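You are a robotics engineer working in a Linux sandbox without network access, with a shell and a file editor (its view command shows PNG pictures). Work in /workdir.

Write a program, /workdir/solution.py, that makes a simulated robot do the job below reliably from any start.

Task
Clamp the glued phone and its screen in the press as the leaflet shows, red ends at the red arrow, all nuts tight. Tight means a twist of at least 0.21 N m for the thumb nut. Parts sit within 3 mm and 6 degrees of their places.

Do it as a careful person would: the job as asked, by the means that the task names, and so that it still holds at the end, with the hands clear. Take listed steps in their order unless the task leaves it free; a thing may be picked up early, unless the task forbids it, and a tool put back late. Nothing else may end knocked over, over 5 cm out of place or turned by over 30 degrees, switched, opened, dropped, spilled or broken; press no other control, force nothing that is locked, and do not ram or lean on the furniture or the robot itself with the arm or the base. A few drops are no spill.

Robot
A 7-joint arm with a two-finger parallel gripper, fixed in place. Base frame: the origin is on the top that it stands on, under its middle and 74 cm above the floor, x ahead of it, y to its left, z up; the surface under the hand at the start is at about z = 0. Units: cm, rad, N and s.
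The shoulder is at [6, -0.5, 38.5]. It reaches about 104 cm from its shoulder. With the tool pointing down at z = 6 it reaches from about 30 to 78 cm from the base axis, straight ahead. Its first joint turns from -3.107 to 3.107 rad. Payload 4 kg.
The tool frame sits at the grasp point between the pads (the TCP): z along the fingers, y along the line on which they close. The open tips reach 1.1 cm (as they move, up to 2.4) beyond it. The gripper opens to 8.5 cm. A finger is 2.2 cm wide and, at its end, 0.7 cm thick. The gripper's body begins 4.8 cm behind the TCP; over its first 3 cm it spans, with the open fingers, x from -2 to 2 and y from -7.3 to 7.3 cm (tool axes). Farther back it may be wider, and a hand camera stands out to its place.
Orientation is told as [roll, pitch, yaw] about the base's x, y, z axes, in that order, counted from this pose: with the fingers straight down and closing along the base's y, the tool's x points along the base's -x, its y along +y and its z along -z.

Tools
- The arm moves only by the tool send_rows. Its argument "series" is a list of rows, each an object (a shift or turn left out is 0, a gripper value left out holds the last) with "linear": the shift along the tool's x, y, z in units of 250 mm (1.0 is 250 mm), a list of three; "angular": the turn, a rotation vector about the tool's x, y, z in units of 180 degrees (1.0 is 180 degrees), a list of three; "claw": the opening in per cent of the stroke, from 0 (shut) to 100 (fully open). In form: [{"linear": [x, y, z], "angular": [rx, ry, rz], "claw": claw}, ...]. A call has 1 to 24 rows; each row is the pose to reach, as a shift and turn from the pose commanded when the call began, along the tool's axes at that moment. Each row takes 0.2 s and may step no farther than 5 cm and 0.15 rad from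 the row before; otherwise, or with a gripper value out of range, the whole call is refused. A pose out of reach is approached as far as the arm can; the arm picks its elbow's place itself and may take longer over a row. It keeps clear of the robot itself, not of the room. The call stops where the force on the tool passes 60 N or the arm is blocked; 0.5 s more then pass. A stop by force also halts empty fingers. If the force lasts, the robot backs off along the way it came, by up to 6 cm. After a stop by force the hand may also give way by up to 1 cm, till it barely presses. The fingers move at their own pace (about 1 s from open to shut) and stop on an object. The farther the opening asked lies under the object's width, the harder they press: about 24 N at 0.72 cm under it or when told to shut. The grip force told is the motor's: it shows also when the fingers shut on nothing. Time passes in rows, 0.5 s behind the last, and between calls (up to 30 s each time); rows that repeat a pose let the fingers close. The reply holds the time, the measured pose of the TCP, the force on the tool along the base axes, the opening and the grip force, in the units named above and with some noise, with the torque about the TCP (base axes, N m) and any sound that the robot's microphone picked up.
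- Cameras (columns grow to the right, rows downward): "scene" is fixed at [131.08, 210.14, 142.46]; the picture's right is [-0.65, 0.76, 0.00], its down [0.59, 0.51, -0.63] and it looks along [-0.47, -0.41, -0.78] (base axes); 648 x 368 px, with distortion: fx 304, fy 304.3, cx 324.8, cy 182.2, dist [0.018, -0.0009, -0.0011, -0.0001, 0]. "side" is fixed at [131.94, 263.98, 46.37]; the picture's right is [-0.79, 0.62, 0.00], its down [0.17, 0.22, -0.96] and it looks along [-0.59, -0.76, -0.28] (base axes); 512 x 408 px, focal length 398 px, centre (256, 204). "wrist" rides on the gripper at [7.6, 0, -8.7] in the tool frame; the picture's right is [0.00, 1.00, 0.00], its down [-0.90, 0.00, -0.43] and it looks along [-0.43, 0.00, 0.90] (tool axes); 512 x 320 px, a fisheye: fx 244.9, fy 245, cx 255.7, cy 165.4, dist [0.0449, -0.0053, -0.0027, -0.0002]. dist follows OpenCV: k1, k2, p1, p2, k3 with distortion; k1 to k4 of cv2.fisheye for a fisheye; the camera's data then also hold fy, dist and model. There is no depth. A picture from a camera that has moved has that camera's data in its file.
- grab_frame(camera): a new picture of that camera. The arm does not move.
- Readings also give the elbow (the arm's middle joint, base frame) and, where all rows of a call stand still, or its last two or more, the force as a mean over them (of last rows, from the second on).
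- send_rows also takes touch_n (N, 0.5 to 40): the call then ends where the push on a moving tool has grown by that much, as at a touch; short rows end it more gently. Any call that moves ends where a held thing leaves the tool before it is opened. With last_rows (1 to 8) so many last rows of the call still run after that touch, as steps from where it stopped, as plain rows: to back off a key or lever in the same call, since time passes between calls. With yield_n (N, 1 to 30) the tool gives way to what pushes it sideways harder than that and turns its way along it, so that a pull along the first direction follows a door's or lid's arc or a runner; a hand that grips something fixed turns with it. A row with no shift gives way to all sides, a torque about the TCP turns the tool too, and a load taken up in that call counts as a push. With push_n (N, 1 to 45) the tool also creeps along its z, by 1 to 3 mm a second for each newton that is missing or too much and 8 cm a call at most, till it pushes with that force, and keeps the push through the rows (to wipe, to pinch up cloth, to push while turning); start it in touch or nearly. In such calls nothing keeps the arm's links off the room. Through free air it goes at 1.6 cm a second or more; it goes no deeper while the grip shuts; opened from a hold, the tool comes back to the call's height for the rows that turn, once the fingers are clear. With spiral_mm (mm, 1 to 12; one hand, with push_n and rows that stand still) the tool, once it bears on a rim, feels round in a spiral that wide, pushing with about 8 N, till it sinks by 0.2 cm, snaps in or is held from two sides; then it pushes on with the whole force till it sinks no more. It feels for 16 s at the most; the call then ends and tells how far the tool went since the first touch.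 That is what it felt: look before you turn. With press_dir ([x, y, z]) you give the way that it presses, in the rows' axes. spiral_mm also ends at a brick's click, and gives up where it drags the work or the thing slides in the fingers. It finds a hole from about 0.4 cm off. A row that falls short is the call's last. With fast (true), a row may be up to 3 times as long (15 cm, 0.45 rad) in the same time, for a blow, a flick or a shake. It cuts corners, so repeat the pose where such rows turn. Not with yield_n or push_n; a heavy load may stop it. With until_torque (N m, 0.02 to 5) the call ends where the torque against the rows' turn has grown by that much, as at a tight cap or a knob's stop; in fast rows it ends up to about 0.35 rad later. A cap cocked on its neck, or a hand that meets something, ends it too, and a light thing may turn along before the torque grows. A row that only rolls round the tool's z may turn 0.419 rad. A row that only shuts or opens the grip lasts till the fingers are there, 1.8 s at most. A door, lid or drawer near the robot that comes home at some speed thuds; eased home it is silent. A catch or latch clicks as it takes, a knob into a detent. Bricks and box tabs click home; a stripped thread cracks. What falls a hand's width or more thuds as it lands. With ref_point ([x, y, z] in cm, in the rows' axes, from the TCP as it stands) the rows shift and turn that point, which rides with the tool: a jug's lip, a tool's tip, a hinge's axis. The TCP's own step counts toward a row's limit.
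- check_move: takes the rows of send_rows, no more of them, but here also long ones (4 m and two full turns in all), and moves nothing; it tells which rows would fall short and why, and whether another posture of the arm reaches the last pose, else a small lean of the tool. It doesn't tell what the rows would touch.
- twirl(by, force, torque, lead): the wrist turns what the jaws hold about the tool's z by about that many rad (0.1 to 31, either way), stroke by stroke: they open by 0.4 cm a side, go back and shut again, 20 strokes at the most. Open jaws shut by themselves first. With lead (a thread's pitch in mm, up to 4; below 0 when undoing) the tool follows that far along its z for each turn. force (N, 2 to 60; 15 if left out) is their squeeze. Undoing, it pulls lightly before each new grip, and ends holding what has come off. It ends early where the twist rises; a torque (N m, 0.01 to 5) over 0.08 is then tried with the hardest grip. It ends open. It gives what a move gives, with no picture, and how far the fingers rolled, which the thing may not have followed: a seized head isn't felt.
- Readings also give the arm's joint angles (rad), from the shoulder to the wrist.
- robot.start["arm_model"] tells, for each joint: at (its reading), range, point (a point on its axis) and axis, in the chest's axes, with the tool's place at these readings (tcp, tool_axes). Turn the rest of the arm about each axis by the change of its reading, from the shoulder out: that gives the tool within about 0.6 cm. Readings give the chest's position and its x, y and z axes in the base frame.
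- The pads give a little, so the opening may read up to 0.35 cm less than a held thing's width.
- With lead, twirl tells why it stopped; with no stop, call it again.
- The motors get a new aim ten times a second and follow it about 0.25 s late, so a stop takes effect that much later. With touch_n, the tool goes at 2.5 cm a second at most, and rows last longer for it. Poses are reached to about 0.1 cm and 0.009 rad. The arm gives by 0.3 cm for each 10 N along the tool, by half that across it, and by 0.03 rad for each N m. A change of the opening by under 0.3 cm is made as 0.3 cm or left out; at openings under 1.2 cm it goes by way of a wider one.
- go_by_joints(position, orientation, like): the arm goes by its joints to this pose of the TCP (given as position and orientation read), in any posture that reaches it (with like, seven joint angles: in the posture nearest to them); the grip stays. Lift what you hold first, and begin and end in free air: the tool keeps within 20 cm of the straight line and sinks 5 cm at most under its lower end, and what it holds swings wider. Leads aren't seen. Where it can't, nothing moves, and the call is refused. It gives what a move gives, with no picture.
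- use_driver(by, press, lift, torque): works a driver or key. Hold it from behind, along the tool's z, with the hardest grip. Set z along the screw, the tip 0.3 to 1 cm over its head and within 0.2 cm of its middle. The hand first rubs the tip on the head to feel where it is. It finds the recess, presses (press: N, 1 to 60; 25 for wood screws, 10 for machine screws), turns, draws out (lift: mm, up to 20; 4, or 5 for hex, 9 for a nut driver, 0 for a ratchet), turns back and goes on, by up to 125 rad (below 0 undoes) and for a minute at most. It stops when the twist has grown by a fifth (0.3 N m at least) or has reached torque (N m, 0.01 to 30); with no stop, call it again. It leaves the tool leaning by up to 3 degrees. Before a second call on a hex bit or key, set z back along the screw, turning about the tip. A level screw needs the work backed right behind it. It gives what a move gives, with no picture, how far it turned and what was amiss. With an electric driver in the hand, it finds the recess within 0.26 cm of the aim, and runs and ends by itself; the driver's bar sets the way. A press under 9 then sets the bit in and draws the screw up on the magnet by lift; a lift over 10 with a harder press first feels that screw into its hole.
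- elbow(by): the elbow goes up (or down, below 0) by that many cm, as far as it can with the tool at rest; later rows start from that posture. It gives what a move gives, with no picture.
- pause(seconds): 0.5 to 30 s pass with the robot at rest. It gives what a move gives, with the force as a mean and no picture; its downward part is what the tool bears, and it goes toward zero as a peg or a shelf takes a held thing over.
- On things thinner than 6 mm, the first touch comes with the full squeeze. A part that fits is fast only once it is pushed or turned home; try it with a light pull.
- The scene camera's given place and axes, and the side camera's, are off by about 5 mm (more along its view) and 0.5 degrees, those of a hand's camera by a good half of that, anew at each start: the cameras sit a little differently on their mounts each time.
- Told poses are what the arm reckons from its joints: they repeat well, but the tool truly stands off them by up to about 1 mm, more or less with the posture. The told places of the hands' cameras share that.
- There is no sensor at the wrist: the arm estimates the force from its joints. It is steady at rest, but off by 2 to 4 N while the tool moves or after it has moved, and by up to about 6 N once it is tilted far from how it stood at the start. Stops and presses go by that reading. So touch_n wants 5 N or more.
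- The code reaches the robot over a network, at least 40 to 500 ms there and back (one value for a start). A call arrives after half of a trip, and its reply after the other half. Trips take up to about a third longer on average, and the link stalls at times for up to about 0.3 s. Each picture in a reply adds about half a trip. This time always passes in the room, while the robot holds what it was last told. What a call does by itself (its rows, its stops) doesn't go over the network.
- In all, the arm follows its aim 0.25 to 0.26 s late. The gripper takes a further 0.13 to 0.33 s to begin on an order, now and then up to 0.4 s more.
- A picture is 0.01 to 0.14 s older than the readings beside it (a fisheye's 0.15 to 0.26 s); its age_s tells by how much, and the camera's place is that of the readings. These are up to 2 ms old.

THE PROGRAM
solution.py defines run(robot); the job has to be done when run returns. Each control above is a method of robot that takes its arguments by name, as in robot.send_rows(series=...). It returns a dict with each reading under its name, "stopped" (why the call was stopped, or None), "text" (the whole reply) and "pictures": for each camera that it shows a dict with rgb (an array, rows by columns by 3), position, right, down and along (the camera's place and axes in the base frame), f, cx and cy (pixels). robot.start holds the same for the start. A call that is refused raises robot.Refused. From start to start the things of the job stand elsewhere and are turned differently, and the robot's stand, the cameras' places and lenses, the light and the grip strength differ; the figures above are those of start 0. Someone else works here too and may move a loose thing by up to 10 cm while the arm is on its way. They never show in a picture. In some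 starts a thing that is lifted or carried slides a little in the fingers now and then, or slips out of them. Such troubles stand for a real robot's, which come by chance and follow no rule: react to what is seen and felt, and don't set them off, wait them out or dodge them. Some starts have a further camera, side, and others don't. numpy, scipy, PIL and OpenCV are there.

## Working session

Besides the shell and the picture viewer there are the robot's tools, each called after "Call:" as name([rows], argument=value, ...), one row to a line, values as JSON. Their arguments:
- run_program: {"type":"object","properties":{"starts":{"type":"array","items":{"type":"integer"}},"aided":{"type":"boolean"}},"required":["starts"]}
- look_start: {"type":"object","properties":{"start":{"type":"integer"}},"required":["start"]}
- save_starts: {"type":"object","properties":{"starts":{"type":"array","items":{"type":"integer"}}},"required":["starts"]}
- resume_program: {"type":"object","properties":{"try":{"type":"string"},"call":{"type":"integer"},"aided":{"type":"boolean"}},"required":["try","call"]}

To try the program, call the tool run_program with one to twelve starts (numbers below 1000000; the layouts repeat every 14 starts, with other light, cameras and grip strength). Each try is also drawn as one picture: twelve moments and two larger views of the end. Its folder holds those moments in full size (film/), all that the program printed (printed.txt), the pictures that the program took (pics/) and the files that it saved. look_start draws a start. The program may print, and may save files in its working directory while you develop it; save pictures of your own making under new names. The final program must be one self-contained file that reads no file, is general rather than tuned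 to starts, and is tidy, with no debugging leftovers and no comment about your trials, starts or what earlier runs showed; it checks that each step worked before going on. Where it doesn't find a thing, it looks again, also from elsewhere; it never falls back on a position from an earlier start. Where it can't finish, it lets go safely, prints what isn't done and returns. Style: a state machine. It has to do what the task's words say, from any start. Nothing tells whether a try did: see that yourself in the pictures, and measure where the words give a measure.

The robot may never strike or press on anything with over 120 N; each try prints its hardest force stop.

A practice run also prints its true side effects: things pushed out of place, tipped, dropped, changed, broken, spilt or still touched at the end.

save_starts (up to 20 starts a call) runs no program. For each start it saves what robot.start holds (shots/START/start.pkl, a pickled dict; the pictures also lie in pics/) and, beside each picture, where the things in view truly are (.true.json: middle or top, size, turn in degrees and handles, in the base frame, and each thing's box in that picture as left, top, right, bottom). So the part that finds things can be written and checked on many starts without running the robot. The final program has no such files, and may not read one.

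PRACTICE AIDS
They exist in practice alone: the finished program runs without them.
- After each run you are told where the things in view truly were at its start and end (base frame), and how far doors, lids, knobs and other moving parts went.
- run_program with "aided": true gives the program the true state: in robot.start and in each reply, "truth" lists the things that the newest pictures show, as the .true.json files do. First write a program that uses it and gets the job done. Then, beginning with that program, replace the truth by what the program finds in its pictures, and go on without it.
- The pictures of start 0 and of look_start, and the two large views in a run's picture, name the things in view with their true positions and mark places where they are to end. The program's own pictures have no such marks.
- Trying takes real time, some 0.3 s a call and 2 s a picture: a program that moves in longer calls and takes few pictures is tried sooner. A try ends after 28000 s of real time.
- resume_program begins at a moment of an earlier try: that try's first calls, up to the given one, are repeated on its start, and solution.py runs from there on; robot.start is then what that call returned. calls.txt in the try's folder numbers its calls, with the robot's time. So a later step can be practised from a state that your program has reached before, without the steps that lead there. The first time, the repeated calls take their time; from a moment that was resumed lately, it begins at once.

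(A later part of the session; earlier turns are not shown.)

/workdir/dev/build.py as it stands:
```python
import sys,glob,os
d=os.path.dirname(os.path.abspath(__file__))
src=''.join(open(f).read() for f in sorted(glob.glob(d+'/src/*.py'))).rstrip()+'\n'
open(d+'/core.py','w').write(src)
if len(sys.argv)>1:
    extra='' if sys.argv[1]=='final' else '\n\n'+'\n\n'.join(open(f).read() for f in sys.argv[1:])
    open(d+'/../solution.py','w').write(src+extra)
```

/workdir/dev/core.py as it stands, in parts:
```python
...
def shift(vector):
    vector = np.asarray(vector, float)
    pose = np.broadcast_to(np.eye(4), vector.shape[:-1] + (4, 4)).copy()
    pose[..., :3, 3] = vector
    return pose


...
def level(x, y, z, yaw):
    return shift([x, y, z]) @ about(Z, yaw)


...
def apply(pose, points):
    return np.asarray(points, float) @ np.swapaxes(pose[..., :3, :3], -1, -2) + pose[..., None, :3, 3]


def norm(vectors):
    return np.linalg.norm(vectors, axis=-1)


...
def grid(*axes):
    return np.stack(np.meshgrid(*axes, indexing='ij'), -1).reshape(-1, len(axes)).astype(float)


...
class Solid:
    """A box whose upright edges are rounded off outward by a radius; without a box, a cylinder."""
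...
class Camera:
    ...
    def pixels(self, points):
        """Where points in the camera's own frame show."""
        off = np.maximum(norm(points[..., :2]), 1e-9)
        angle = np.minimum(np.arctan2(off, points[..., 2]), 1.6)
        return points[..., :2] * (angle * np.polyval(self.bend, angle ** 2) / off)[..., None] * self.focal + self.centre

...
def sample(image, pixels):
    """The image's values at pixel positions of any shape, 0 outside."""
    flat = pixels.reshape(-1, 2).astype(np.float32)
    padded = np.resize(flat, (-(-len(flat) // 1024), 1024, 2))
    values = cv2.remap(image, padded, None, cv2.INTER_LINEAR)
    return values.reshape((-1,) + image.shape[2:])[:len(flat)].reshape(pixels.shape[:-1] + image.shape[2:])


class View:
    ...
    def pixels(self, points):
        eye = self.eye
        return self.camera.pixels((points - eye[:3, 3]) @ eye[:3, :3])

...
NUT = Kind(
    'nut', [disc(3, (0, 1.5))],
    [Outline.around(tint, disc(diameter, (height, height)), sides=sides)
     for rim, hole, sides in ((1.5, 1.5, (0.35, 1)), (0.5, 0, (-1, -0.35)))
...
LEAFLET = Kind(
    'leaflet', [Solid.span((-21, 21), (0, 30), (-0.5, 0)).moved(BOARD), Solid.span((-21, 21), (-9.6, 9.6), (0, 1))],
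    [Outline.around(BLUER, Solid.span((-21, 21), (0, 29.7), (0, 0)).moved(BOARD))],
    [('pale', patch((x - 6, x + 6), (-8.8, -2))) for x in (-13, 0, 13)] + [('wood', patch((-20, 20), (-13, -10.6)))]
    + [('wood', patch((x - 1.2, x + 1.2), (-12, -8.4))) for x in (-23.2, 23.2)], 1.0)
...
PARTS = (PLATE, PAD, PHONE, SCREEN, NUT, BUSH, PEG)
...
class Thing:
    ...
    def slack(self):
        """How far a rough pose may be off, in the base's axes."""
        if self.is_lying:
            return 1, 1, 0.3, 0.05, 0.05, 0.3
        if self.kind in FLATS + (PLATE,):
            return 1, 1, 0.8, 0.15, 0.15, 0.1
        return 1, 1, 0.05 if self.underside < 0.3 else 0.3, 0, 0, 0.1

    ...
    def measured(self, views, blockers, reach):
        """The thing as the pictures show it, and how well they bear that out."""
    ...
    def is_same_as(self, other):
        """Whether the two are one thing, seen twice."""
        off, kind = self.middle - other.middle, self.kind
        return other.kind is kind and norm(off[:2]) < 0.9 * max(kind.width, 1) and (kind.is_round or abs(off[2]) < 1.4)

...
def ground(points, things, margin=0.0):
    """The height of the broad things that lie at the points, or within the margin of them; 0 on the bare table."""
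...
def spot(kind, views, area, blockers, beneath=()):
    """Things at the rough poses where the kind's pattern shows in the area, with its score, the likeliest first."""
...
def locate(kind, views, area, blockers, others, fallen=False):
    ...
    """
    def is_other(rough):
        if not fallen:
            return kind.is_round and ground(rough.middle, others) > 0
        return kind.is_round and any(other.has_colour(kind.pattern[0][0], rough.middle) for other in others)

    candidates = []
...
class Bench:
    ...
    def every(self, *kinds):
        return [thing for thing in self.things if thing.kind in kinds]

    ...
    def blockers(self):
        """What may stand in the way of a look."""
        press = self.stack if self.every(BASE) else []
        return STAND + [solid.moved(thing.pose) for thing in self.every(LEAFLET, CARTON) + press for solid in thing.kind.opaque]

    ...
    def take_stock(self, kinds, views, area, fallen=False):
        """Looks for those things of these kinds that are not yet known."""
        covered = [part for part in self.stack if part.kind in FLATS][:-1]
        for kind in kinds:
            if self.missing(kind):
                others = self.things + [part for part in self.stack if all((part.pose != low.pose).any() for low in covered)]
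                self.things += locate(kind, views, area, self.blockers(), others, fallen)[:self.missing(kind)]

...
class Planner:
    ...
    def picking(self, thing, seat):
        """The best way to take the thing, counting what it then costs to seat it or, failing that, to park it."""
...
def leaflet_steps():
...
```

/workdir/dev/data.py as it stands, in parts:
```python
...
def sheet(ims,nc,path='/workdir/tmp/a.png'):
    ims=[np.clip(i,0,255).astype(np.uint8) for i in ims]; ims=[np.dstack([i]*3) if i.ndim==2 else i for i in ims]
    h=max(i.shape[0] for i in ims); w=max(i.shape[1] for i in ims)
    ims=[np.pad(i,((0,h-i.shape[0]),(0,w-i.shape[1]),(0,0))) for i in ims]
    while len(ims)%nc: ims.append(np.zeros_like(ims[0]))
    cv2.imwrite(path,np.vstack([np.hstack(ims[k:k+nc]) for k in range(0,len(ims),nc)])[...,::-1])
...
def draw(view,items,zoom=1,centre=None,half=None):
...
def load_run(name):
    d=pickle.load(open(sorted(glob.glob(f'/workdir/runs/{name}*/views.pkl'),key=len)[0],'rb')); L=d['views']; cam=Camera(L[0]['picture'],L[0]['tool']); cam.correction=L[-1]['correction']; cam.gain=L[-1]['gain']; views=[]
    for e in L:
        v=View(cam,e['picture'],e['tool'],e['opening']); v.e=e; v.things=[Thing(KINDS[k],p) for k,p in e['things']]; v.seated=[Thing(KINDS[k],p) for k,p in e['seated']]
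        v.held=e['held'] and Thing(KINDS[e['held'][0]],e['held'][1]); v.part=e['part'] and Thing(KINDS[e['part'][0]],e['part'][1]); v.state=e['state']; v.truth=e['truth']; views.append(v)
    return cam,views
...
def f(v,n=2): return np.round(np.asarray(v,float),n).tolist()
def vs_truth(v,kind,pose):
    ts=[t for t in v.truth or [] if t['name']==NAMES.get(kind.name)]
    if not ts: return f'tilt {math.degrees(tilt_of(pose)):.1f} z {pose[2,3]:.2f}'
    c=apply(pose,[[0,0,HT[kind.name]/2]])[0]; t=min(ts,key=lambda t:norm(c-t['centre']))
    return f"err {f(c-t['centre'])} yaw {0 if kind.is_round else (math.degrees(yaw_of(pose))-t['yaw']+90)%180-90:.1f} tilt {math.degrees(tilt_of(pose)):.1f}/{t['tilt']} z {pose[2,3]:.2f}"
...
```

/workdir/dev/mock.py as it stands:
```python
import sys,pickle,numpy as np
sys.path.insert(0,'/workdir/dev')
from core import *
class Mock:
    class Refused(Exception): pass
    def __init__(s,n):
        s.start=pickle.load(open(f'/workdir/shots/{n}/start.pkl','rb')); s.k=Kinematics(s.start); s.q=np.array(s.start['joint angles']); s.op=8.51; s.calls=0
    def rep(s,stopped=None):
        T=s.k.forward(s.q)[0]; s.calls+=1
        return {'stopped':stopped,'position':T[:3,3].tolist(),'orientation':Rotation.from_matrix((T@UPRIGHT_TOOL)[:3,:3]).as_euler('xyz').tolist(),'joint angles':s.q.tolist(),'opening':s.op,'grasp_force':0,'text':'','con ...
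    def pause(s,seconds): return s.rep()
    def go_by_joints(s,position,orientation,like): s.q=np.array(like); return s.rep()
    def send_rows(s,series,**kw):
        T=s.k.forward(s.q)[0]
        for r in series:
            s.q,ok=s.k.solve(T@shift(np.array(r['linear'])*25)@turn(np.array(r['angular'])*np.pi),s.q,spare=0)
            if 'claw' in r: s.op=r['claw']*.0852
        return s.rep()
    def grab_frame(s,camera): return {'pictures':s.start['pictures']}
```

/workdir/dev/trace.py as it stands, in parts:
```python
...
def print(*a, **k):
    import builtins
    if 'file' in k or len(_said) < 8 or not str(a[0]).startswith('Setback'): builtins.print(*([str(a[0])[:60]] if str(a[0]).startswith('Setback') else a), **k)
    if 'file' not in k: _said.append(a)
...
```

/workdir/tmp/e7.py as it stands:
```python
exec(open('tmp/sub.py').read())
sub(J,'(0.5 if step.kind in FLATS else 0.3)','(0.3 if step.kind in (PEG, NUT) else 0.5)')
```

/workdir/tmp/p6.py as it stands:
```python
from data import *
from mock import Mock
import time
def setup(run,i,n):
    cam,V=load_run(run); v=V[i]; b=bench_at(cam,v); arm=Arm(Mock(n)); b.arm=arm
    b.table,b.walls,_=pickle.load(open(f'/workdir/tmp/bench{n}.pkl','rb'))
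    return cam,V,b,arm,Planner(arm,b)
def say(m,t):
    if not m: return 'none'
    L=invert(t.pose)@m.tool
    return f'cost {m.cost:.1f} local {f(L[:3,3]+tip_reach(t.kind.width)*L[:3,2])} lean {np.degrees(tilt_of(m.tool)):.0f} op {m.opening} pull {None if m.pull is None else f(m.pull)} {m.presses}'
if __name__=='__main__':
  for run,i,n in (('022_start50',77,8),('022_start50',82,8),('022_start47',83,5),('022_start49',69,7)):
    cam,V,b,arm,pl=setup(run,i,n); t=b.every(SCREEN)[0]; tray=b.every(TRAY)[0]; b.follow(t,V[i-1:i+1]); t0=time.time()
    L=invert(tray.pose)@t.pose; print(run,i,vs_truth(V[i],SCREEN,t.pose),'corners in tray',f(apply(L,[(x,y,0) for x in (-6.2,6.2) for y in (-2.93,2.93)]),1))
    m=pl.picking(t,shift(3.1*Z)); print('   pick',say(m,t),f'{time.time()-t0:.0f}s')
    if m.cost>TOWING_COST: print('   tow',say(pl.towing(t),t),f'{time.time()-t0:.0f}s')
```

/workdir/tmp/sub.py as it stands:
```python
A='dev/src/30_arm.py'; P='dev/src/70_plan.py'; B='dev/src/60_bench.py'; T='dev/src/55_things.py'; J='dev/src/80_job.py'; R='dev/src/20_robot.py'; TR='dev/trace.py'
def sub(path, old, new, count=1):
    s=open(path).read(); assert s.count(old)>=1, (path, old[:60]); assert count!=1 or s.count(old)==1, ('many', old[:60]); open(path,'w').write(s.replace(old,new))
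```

```bash
cd /workdir; ./lg 027_start76 | tail -75 | grep -v -E '^RECOVER' | cut -c1-170
```

```text
  fit nut v168x1 s=0.88 d=[0.01,0.02,-0.01] r=[0.1,-0.1,0] z=7.46 
SCREW #759 nut left 1 (2365s)
  #760 twirl {'by': 12.566370614359172,'force': 60,'torque': 0.15,'lead': 1.25} t 1697 [50.32,-4.17,9.97] F [0,0,1] g 0.2 op 4.39  12.566 6 [0.01,-0.01,-0.03] [0.007,0.01
  fit base v169x1 s=0.59 d=[-0.03,-0.02,-0.01] r=[0,0,-0.2] z=-0.05 err [-0.16,-0.09,-0.05] yaw -0.1 tilt 0.0/0
  fit nut v169x1 s=0.95 d=[0.03,-0.02,-0.15] r=[0,0,0] z=7.30 
  fit nut v169x1 s=0.95 d=[0.03,-0.02,-0.15] r=[0,0,0] z=7.30 
  fit nut v169x1 s=0.95 d=[0.04,0,0.57] r=[0,0,0] z=7.28 
  #763   t 1699 [50.27,-4.19,9.93] F [0,0,0] g 0.1 op 4.39 
SCREW #763 nut left 1 (2567s)
  #764 twirl {'by': 12.566370614359172,'force': 60,'torque': 0.15,'lead': 1.25} t 1765 [50.31,-4.2,9.7] F [0,0,0] g 0.0 op 4.21  12.566 6 [-0.15,-0.01,-0.11] [-0.005,0.01
  fit base v170x1 s=0.56 d=[0.02,0.01,-0.03] r=[0,0,0] z=-0.07 err [-0.14,-0.08,-0.07] yaw -0.1 tilt 0.0/0
  fit nut v170x1 s=0.92 d=[0.03,-0.02,-0.24] r=[0,0,0] z=7.02 
  fit nut v170x1 s=0.92 d=[0.03,-0.02,-0.41] r=[0,0,0] z=7.02 
  fit nut v170x1 s=0.92 d=[0.03,-0.01,0.32] r=[0,0,0] z=7.00 
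  #767   t 1767 [50.23,-4.16,9.61] F [-1,0,0] g 0.0 op 4.21 
SCREW #767 nut left 1 (2758s)
  #768 twirl {'by': 12.566370614359172,'force': 60,'torque': 0.15,'lead': 1.25} t 1832 [50.38,-4.16,9.41] F [-2,0,0] g 0.0 op 4.21  12.566 6 [-0.03,-0.24,-0.05] [-0.007,0
  fit base v171x1 s=0.55 d=[0.02,0.02,-0.02] r=[0,0,0] z=-0.09 err [-0.12,-0.06,-0.09] yaw -0.1 tilt 0.0/0
  fit nut v171x1 s=0.95 d=[0.02,-0.02,-0.23] r=[0,0,0] z=6.75 
  fit nut v171x1 s=0.95 d=[0.02,-0.03,-0.65] r=[0,0,0] z=6.77 
  fit nut v171x1 s=0.96 d=[0.02,-0.01,0.08] r=[0,0,0] z=6.74 
  #771   t 1835 [50.21,-4.15,12.56] F [-1,0,-1] g 0.0 op 4.21 
CHOOSE #771 nut left 1 (2948s)
  move cost 0.4 at [57.6,7.4,2.6] lean 0 q [0.1,0.8,0,1.6,0,0.8,0.7] 
TAKE #771 nut left 1 (2950s)
  #772  {'claw': 58} t 1839 [50.2,-4.16,12.53] F [-1,0,-1] g 0.1 op 4.89 
  fit nut v172x1 s=0.86 d=[0.12,-0.03,0] r=[0,0,0.5] z=0.01 err [22.4,21.58,-6.74] yaw 0.0 tilt 0.0/0
  fit nut v172x1 s=0.79 d=[-0.13,-0.13,0] r=[0,0,-0.9] z=1.51 err [22.28,21.45,-6.74] yaw 0.0 tilt 0.0/0
  fit nut v172x1 s=0.86 d=[0,0,0] r=[0,0,0.4] z=0.00 err [22.4,21.58,-6.75] yaw 0.0 tilt 0.0/0
  fit nut v172x1 s=0.79 d=[-0.12,-0.13,0] r=[0,0,-1] z=1.51 err [22.28,21.45,-6.74] yaw 0.0 tilt 0.0/0
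  #777  {t10} t 1851 [57.64,7.43,7.02] F [-1,0,2] g 0.1 op 4.89 
  fit nut v173x1 s=0.84 d=[-0.02,0,0] r=[0,0,-1.8] z=0.00 err [-0.02,-0.02,-0.05] yaw 0.0 tilt 0.0/0
  fit nut v173x1 s=0.72 d=[-0.18,-0.19,0.02] r=[0,0,-0.6] z=1.52 err [-0.2,-0.21,-0.03] yaw 0.0 tilt 0.0/0
  fit nut v173x2 s=0.85 d=[0.01,0,0] r=[0,0,-2] z=0.00 err [-0.01,-0.02,-0.05] yaw 0.0 tilt 0.0/0
  fit nut v173x2 s=0.68 d=[-0.13,-0.14,0.02] r=[0,0,1] z=1.52 err [-0.14,-0.16,-0.03] yaw 0.0 tilt 0.0/0
  #780  {t10} t 1854 [57.67,7.34,4.25] F [-1,0,0] g 0.0 op 4.89 
  #781  {t8} t 1856 [57.7,7.37,2.6] F [0,0,1] g 0.0 op 4.89 
  #782  {'claw': 23} t 1858 [57.69,7.35,2.72] F [0,0,1] g 30.5 op 2.96 
  #783   t 1861 [57.6,7.52,13.63] F [0,0,0] g 30.9 op 2.96 
CARRY #783 nut left 1 (2964s)
  fit nut v174x1 s=0.77 d=[-0.01,-0.01,-0.04] r=[-0.1,0,0] z=10.88 err [-0.1,0.04,-0.07] yaw 0.0 tilt 0.3/0
  #786 go_by_joints  t 1864 [50.87,4.4,12.87] F [-1,-1,-1] g 0.0 op 2.0 the held thing left the tool
   KEY heard thud
   SOUND thud
AFTER_SETBACK #786 nut left 1 (2968s) the held thing left the tool
CHOOSE #786 nut left 1 (2968s)
EXAMINE #786 nut left 1 (2968s)
  things [('nut',[66,10.9,1.5],0,'err [18.41,6.67,0.14] yaw 0.0 tilt 0.0/64')]
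  missing {} walls 2 seated 18 
CHOOSE #796 nut left 1 (2995s)
AFTER_SETBACK #796 nut left 1 (3008s) there is no way to take the nut
CHOOSE #796 nut left 1 (3008s)
EXAMINE #796 nut left 1 (3008s)
  things []
  missing {} walls 2 seated 18 
CHOOSE #806 nut left 1 (3028s)
AFTER_SETBACK #806 nut left 1 (3038s) there is no way to take the nut
CHOOSE #806 nut left 1 (3038s)
EXAMINE #806 nut left 1 (3038s)
  things []
  missing {} walls 2 seated 18 
CHOOSE #816 nut left 1 (3053s)
AFTER_SETBACK #816 nut left 1 (3065s) there is no way to take the nut
CHOOSE #816 nut left 1 (3065s)
EXAMINE #816 nut left 1 (3065s)
  things []
  missing {} walls 2 seated 18 
CHOOSE #826 nut left 1 (3080s)
AFTER_SETBACK #826 nut left 1 (3090s) there is no way to take the nut
GIVE_UP #826 nut left 1 (3090s)
```

```bash
cd /workdir; cat > tmp/q20.py <<'EOF'
from data import *
cam,V=load_run('027_start73'); idx=[i for i,v in enumerate(V) if v.state=='examine'][-3:]; print(idx)
ims=[draw(V[i],[],400,np.array([31,43,1.]),11) for i in idx]
print([t for i in idx for t in V[i].truth if t['name'] in('new screen',)][:1]); print([t for v in V for t in v.truth or [] if t['name']=='thumb nut' and abs(t['centre'][0]-33)<4 and abs(t['centre'][1]-45)<4][::30])
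print([(t.kind.name,f(t.middle,1)) for t in V[idx[0]].things if t.kind is NUT])
cam,V=load_run('027_start76')
ims+=[draw(V[i],[],400,np.array([47.6,4.2,1.4]),8) for i in (175,176,177)]
print([t for i in (175,176,177) for t in V[i].truth if t['name']=='thumb nut' and t['tilt']>5][:1])
sheet(ims,3)
EOF
./py tmp/q20.py
```

```text
[84, 85, 86]
[{'name': 'new screen', 'centre': [30.5, 42.9, 1.1], 'size': [12.4, 5.9, 0.3], 'yaw': -16.0, 'tilt': 160, 'foot_top_z': [0.0, 2.2]}]
[]
[('nut', [33.1, 45.0, 0.8]), ('nut', [49.6, 43.0, 0.8]), ('nut', [27.7, 38.5, 0.7]), ('nut', [36.8, 37.9, 0.8])]
[{'name': 'thumb nut', 'centre': [47.6, 4.2, 1.4], 'size': [3.0, 3.0, 1.5], 'yaw': 133.0, 'tilt': 64, 'foot_top_z': [-0.7, 3.5]}]
```

View /workdir/tmp/a.png

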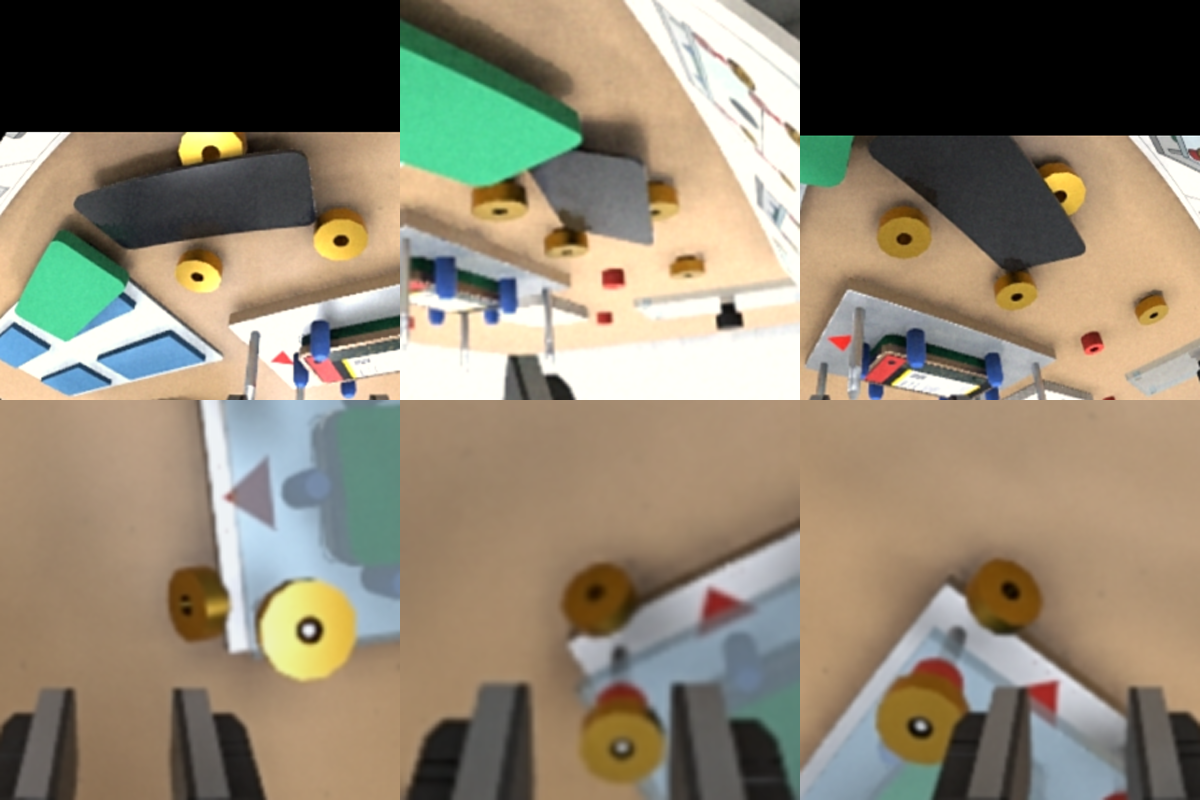

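```bash
cd /workdir; cat > tmp/e8.py <<'EOF'
exec(open('tmp/sub.py').read())
sub(T,'''        if self.is_lying:
            return 1, 1, 0.3, 0.05, 0.05, 0.3
''','''        if self.is_lying:
            leaning = 0.3 if self.kind is NUT else 0.05
            return 1, 1, 0.3, leaning, leaning, 0.3
''')
sub(T,'''norm(off[:2]) < 0.9 * max(kind.width, 1) and (kind.is_round or abs(off[2]) < 1.4)''','''norm(off[:2]) < 0.9 * max(kind.width, 1) and abs(off[2]) < (3 if kind.is_round else 1.4)''')
sub(T,'''    def is_other(rough):
        if not fallen:
''','''    def is_other(rough):
        if ground(rough.middle, [other for other in others if other.kind is LEAFLET], 0.5) > 0:
            return kind in PARTS  # one of its drawings
        if not fallen:
''')
EOF
python3 tmp/e8.py; python3 dev/build.py dev/trace.py; cat > tmp/q21.py <<'EOF'
import sys; sys.path.insert(0,'tmp')
from p6 import *
cam,V,b,arm,pl=setup('027_start76',175,6)
vs=V[175:178]; area=Solid(shift([50.9,4.4,0]),(22,22,20))
print([(f(t.middle,1),round(float(s),2)) for t,s in spot(NUT,vs,area,b.blockers(),b.things+b.stack)[:8]])
b.take_stock(PARTS,vs,area,fallen=True)
for t in b.every(NUT):
    print(f(t.middle),f(t.pose[:3,2]),t.measured(vs,b.blockers(),.5)[1],vs_truth(vs[0],NUT,t.pose))
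    t0=time.time(); m=pl.picking(t,leaflet_steps()[-1].seat); print(say(m,t),m and f(m.tool[:3,2]),time.time()-t0)
cam,V=load_run('027_start73')
for i in (84,85,86):
    v=V[i]; P=apply(level(30.5,42.9,1.1,math.radians(-16)),grid((-4,0,4),(-1,1),[0])); print(f(sample(v.colours,v.pixels(P))))
EOF
./py tmp/q21.py
```

```text
[([47.7, 4.4, 0.8], 1.0), ([72.5, 4.0, 1.8], 0.36), ([65.7, 10.8, 1.8], 0.29), ([64.1, 10.4, 1.8], 0.18), ([50.1, -10.0, 0.8], 0.14), ([50.1, -8.4, 0.8], 0.14), ([48.5, -8.8, 0.8], 0.14), ([48.1, -7.2, 2.1], 0.11)]
[47.54, 4.2, 1.34] [0.75, 0.5, 0.43] 0.8419249148607927 err [12.24, 18.4, -6.16] yaw 0.0 tilt 64.6/0 z 1.02
none Move(cost=inf, tool=None, way=None, joints=None, opening=0.0, pull=None, presses=False) 2.9883923530578613
[[0.25, 0.29, 0.31], [0.34, 0.36, 0.38], [0.28, 0.28, 0.28], [0.4, 0.41, 0.43], [0.41, 0.42, 0.43], [0.4, 0.41, 0.43]]
[[0.62, 0.62, 0.65], [0.65, 0.67, 0.67], [0.69, 0.68, 0.68], [0.75, 0.75, 0.75], [0.56, 0.51, 0.45], [0.84, 0.85, 0.84]]
[[0.26, 0.26, 0.26], [0.0, 0.0, 0.0], [0.32, 0.33, 0.34], [0.33, 0.35, 0.36], [0.35, 0.36, 0.37], [0.38, 0.37, 0.4]]
```

```bash
cd /workdir && ls && wc -l dev/src/*.py
```

```text
dev
lg
log.txt
pics
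py
res
runs
shots
solution.py
start0
tmp
tw
    35 dev/src/00_head.py
   139 dev/src/10_geometry.py
   145 dev/src/20_robot.py
   186 dev/src/30_arm.py
   127 dev/src/40_camera.py
   106 dev/src/45_fit.py
    55 dev/src/50_room.py
   307 dev/src/55_things.py
   255 dev/src/60_bench.py
   292 dev/src/70_plan.py
   539 dev/src/80_job.py
  2186 total
```

```bash
cd /workdir && cat dev/src/55_things.py
```

```text
# ---------------------------------------------------------------------------- the things

def patch(x, y):
    return grid(*(np.arange(low, high + 0.01, 0.4) for low, high in (x, y)))


def ring(radius):
    return radius * about(Z, np.arange(12) * math.pi / 6)[:, :2, 0]


def border(x, y):
    return np.r_[patch((-x, x), (y, y)), patch((-x, x), (-y, -y)), patch((x, x), (-y, y)), patch((-x, -x), (-y, y))]


def slab(length, width, z, rounding=0.0):
    x, y = length / 2 - rounding, width / 2 - rounding
    return Solid.span((-x, x), (-y, y), z, rounding)


def disc(diameter, z, x=0.0, y=0.0):
    return Solid.rod(x, y, z, diameter / 2)


@dataclass(eq=False)
class Kind:
    """A kind of thing, in a frame at the middle of its underside. Red ends point along -x."""
    name: str
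    body: list
    outlines: list
    pattern: list  # colours, or with '-' their absence, that show from above at these places
    pattern_height: float
    looks_alike: int = 1  # in so many positions of a full turn; 0 for round things
    count: int = 1
    width: float = 0.0  # between the fingers
    tip_height: float = 0.0  # of the finger tips over the underside

    @property
    def is_round(self):
        return self.looks_alike == 0

    @property
    def middle(self):
        return self.body[0].pose[:3, 3]

    @property
    def opaque(self):
        return self.body[1:] if self is PLATE else self.body


HOLES = [(-6.99, 0), (6.99, 0), (-4, -3.73), (4, 3.73), (-4, 3.73), (4, -3.73)]
POSTS = [(-9, -4.5), (9, 4.5), (-9, 4.5), (9, -4.5)]
BASE_TOP, POST_TOP = 1.4, 8.2

BASE = Kind(
    'base', [slab(21, 12.4, (0, BASE_TOP))] + [disc(0.8, (BASE_TOP, POST_TOP), *post) for post in POSTS],
    [Outline.around(PALER, slab(21, 12.4, (BASE_TOP,) * 2)),
     Outline(np.array([(-9.9, 0, BASE_TOP), (-8.1, 1.45, BASE_TOP), (-8.1, -1.45, BASE_TOP)]), REDDER)]
    + [Outline.around(DARKER, disc(0.85, (BASE_TOP,) * 2, *hole)) for hole in HOLES],
    [('pale', border(9.6, 5.2)), ('red', patch((-9.4, -8.2), (-0.8, 0.8))), ('-pale', border(11.8, 7.4))], BASE_TOP)
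PEG = Kind(
    'peg', [disc(1.4, (1, 3.3)), disc(0.8, (0, 3.8))],
    [Outline.around(PEG_BLUE, disc(1.4, (1, 3.2)), disc(0.8, (3.8, 3.8)))],
    [('blue', ring(0.3)), ('-blue', ring(2.6))], 2.2,
    looks_alike=0, count=6, width=1.4, tip_height=1.6)
PAD = Kind(
    'pad', [slab(12.3, 5.8, (0, 1))],
    [Outline.around(PAD_GREEN, slab(12.3, 5.8, (0, 1), 0.8))],
    [('green', border(5.2, 2)), ('-green', border(7.2, 4))], 1.5,
    looks_alike=2, count=2, width=5.8, tip_height=0.2)
PHONE = Kind(
    'phone', [slab(12.38, 5.86, (0, 0.7))],
    [Outline.around(DARKER, slab(11.62, 5.04, (0.7, 0.7), 0.55)),
     Outline.around(REDDER, Solid.span((-5.81, -4), (-2.45, 2.45), (0.6, 0.6))),
     Outline.around((0.3, 0.3, 0), Solid.span((-3.16, 4.73), (-2.42, 1.01), (0.6, 0.6)))],
    [('red', patch((-5.2, -4.8), (-1.6, 1.6))), ('pale', patch((-2, 3.6), (-1.6, 0))), ('dark', patch((-3.6, 5.2), (1.8, 1.8)))], 1.5,
    width=5.86, tip_height=0.12)
SCREEN = Kind(
    'screen', [slab(12.38, 5.86, (0, 0.25))],
    [Outline.around(DARKER, slab(12.38, 5.86, (0, 0.25), 0.8)),
     Outline.around(REDDER, Solid.span((-5.88, -4.52), (-1.67, 1.67), (0.25, 0.25)))],
    [('red', patch((-5.4, -5), (-1.2, 1.2))), ('navy', patch((-3.2, 0), (-2, 2))), ('navy', patch((0.4, 5.2), (-2, 2)))], 1.3,
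    width=5.86, tip_height=-0.21)  # on a bare top, the tips have to bear on it to catch the thin edge
PLATE = Kind(
    'plate', [slab(20.6, 11.6, (0, 1)), disc(3.2, (1, 3.8))],
    [Outline.around(PLATE_BLUE, slab(20.6, 11.55, (0.08, 1))), Outline.around(DARKER, disc(3.15, (2.2, 3.8)), disc(1.8, (1, 1)))],
    [('pale', border(9.2, 4.8)), ('dark', ring(0.5)), ('-pale', border(11.6, 7))], 1.5,
    looks_alike=2, width=3.2, tip_height=1.7)
BUSH = Kind(
    'bush', [disc(2, (0, 1.4))],
    [Outline.around(BUSH_RED, disc(2, (0, 1.4)))],
    [('red', ring(0.6)), ('-red', ring(2))], 1.0,
    looks_alike=0, count=4, width=2.0, tip_height=0.3)
NUT = Kind(
    'nut', [disc(3, (0, 1.5))],
    [Outline.around(tint, disc(diameter, (height, height)), sides=sides)
     for rim, hole, sides in ((1.5, 1.5, (0.35, 1)), (0.5, 0, (-1, -0.35)))
     for tint, diameter, height in ((None, 2.93, rim), (DARKER, 0.85, hole))]
    + [Outline.around(NUT_BRASS, disc(2.93, (0.5, 1.5)), disc(1.8, (0, 0)))],
    [('brass', ring(1)), ('-brass', ring(2.6))], 1.3,
    looks_alike=0, count=4, width=3.0, tip_height=0.3)
CARTON = Kind(
    'carton', [slab(20, 13, (0, 9))],
    [Outline.around(PALER, slab(20, 13, (9, 9)))],
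    [('pale', patch((-8.8, -3.2), (-5.2, 5.2))), ('pale', patch((3.2, 8.8), (-5.2, 5.2))), ('brass', patch((-0.4, 0.4), (-5.6, 5.6)))], 9,
    looks_alike=2)
RACK = Kind(
    'rack', [slab(11.8, 7.3, (0, 1.5))],
    [Outline.around(PALER, slab(11.8, 7.3, (1.5, 1.5)))],
    [('pale', border(5.2, 2.8)), ('wood', border(7.2, 4.8))], 1.5,
    looks_alike=2)
RISERS = [Solid.span(sorted((2 * x, 13.4 * x)), sorted((2 * y, 7 * y)), (0.6, 1.2)) for x in (-1, 1) for y in (-1, 1)]
TRAY = Kind(
    'tray', [slab(29.4, 16.4, (0, 0.6))] + RISERS,
    [Outline.around(BLUER, slab(29.4, 16.4, (0, 0.6)))],
    [('-wood', border(13.6, 7.2)), ('navy', border(11, 4.4)), ('wood', border(16, 9.6))], 0.6,
    looks_alike=2)
BOARD = shift([0, -9.6, 0.45]) @ about(X, math.pi / 3)
LEAFLET = Kind(
    'leaflet', [Solid.span((-21, 21), (0, 30), (-0.5, 0)).moved(BOARD), Solid.span((-21, 21), (-9.6, 9.6), (0, 1))],
    [Outline.around(BLUER, Solid.span((-21, 21), (0, 29.7), (0, 0)).moved(BOARD))],
    [('pale', patch((x - 6, x + 6), (-8.8, -2))) for x in (-13, 0, 13)] + [('wood', patch((-20, 20), (-13, -10.6)))]
    + [('wood', patch((x - 1.2, x + 1.2), (-12, -8.4))) for x in (-23.2, 23.2)], 1.0)


FLATS = (PAD, PHONE, SCREEN)
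FIXTURES = (LEAFLET, CARTON, BASE, TRAY, RACK)
PARTS = (PLATE, PAD, PHONE, SCREEN, NUT, BUSH, PEG)
SPINS = np.arange(24) * math.pi / 12


@dataclass(eq=False)
class Thing:
    kind: Kind
    pose: np.ndarray

    @property
    def solids(self):
        return [solid.moved(self.pose) for solid in self.kind.body]

    @property
    def middle(self):
        return apply(self.pose, [self.kind.middle])[0]

    @property
    def is_lying(self):
        return self.kind.is_round and tilt_of(self.pose) > 0.8

    @property
    def is_upside_down(self):
        return self.pose[2, 2] < -0.7

    @property
    def underside(self):
        return self.middle[2] - (self.kind.width / 2 if self.is_lying else self.kind.middle[2])

    @property
    def slack(self):
        """How far a rough pose may be off, in the base's axes."""
        if self.is_lying:
            leaning = 0.3 if self.kind is NUT else 0.05
            return 1, 1, 0.3, leaning, leaning, 0.3
        if self.kind in FLATS + (PLATE,):
            return 1, 1, 0.8, 0.15, 0.15, 0.1
        return 1, 1, 0.05 if self.underside < 0.3 else 0.3, 0, 0, 0.1

    def has_colour(self, colour, point):
        """Whether the thing shows that colour at about that point, seen from above."""
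        local = apply(invert(self.pose), [point])[0] if not self.is_lying else point - self.middle
        return any(name == colour and norm(marks - local[:2]).min() < 0.9 for name, marks in self.kind.pattern)

    def measured(self, views, blockers, reach):
        """The thing as the pictures show it, and how well they bear that out."""
        def fitted(thing):
            pose, support = fit(self.kind.outlines, thing.pose, views, self.slack, blockers, reach, shift(thing.middle))
            return Thing(self.kind, pose), support

        thing, support = fitted(self)
        if self.kind is NUT or (self.kind is PEG and self.is_lying):
            upended, other = fitted(thing.upended())
            if other > support + 0.04:
                return upended, other
        return thing, support

    def resting(self, beneath):
        """The pose in which a flat thing would come to rest here, on what is beneath it."""
        stance = level(*self.pose[:2, 3], 0, yaw_of(self.pose))
        spots = grid(*(np.linspace(0.1 - half, half - 0.1, 41) for half in self.kind.body[0].half[:2]), [1])
        slope_x, slope_y, height = linprog(Z, -spots, -ground(apply(stance, spots), beneath), bounds=(None, None)).x
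        return stance @ shift(height * Z) @ turn([slope_y, -slope_x, 0])

    def on_table(self):
        return Thing(self.kind, shift(-self.underside * Z) @ self.pose)

    def towed(self, spot, pull):
        """The poses that a flat thing passes through when that spot on it is drawn along; the rest trails behind."""
        poses, step, spread = [self.pose], pull / 8, norm(self.kind.body[0].extent) ** 2 / 3
        for _ in range(8):
            point = apply(poses[-1], [spot])[0]
            lever = (point - poses[-1][:3, 3]) * (1, 1, 0)
            swing = about(Z, np.cross(lever, step)[2] / (lever @ lever + spread))
            poses.append(shift(point + step) @ swing @ shift(-point) @ poses[-1])
        return np.array(poses)

    def lies_at(self, pose):
        """Whether the thing lies as it would in that pose."""
        off = self.middle - Thing(self.kind, pose).middle
        turns = rotation_of(invert(alike(self.kind, pose)) @ self.pose) * (1, 1, not self.kind.is_round)
        return norm(off[:2]) < 0.27 and abs(off[2]) < 0.35 and norm(turns).min() < 0.07

    def is_same_as(self, other):
        """Whether the two are one thing, seen twice."""
        off, kind = self.middle - other.middle, self.kind
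        return other.kind is kind and norm(off[:2]) < 0.9 * max(kind.width, 1) and abs(off[2]) < (3 if kind.is_round else 1.4)

    def upended(self):
        """A round thing, end for end, with what shows of it in about the same place."""
        return Thing(self.kind, self.pose @ shift(Z * (4.72 if self.kind is PEG else 2 * self.kind.middle[2])) @ about(X, math.pi))

    def toppled(self, yaw):
        """A round thing that stands here, laid on its side with its top pointing that way."""
        x, y, floor = self.pose[:3, 3]
        return Thing(self.kind, level(x, y, floor + self.kind.width / 2, yaw) @ about(Y, math.pi / 2) @ shift(-self.kind.middle))


def alike(kind, poses):
    """All the poses in which the kind lies as it does in those given."""
    variants = about(Z, SPINS if kind.is_round else np.arange(kind.looks_alike) * math.pi)
    if kind is BUSH:
        variants = np.r_[variants, Thing(kind, variants).upended().pose]
    return (np.reshape(poses, (-1, 1, 4, 4)) @ variants).reshape(-1, 4, 4)


def solids_of(things):
    return [solid for thing in things for solid in thing.solids]


def ground(points, things, margin=0.0):
    """The height of the broad things that lie at the points, or within the margin of them; 0 on the bare table."""
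    heights = np.zeros(points.shape[:-1])
    for solid in solids_of(things):
        if solid.extent[:2].min() > 2 and tilt_of(solid.pose) < 0.3:
            column = Solid(level(*solid.pose[:3, 3], yaw_of(solid.pose)), (*solid.half[:2], 100), solid.radius)
            heights = np.maximum(heights, (column.distance(points) < margin) * (solid.pose[2, 3] + solid.half[2]))
    return heights


def spot(kind, views, area, blockers, beneath=()):
    """Things at the rough poses where the kind's pattern shows in the area, with its score, the likeliest first."""
    cell = 0.4
    axes = [np.arange(-half, half, cell) for half in area.half[:2]]
    places = apply(area.pose, grid(*axes, [0])) * (1, 1, 0)
    places[:, 2] = ground(places, beneath)
    points = places + kind.pattern_height * Z
    maps, total = {name.strip('-'): 0 for name, _ in kind.pattern}, 1e-9
    for view in views:
        rays = view.eye[:3, 3] - points
        weight, pixels = view.shows(points, blockers) * rays[:, 2].clip(0) / norm(rays) ** 3, view.pixels(points)
        maps = {name: values + weight * sample(view.shades[name], pixels) for name, values in maps.items()}
        total += weight
    maps = {name: (values / total).reshape(len(axes[0]), -1).astype(np.float32) for name, values in maps.items()}
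    yaws = np.arange(0, 2 * math.pi / kind.looks_alike, 0.09) if kind.looks_alike else [0.0]
    best, best_yaw = np.zeros((2, len(axes[0]), len(axes[1])), np.float32)
    for yaw in yaws:
        score = 1
        for name, marks in kind.pattern:
            cells = np.round(marks @ about(Z, yaw)[:2, :2].T / cell).astype(int)
            radius = np.abs(cells).max()
            kernel = np.zeros((2 * radius + 1,) * 2, np.float32)
            np.add.at(kernel, tuple((cells + radius).T), 1 / len(cells))
            share = cv2.filter2D(maps[name.strip('-')], -1, kernel)
            score = score * (1 - share if name[0] == '-' else share)
        best_yaw[score > best], best = yaw, np.maximum(best, score)
    peaks = np.flatnonzero((best > 0.08) & (best >= cv2.dilate(best, np.ones((5, 5)))))
    return [(Thing(kind, level(*places[peak], yaw_of(area.pose) + best_yaw.flat[peak])), best.flat[peak])
            for peak in sorted(peaks, key=lambda peak: -best.flat[peak])]


def locate(kind, views, area, blockers, others, fallen=False):
    """The things of a kind that the pictures show in the area, apart from the others, the surest first.

    Fallen things may lie on their side and on top of the others.
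    """
    def is_other(rough):
        if ground(rough.middle, [other for other in others if other.kind is LEAFLET], 0.5) > 0:
            return kind in PARTS  # one of its drawings
        if not fallen:
            return kind.is_round and ground(rough.middle, others) > 0
        return kind.is_round and any(other.has_colour(kind.pattern[0][0], rough.middle) for other in others)

    candidates = []
    roughs = [(rough, score) for rough, score in spot(kind, views, area, blockers, others * fallen) if not is_other(rough)]
    for rough, score in roughs[:2 * kind.count + 3]:
        near = sorted(views, key=lambda view: norm(view.eye[:3, 3] - rough.middle) + 200 * ~view.shows(rough.middle, blockers))[:4]
        thing, support = rough.measured(near, blockers, 0.8 if kind.is_round else 1.5)
        if kind.is_round and support < 0.9 and fallen:
            lying, other = max((rough.toppled(yaw).measured(near, blockers, 0.8) for yaw in SPINS[:12:2]), key=lambda pair: pair[1])
            if other > support + 0.1:
                thing, support = lying, other
        if support > (0.5 if kind in PARTS else 0.3):
            candidates.append((score * support, thing))
    found = []
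    for _, thing in sorted(candidates, key=lambda pair: -pair[0]):
        if not any(map(thing.is_same_as, [*others, *found])):
            found.append(thing)
    return found
```

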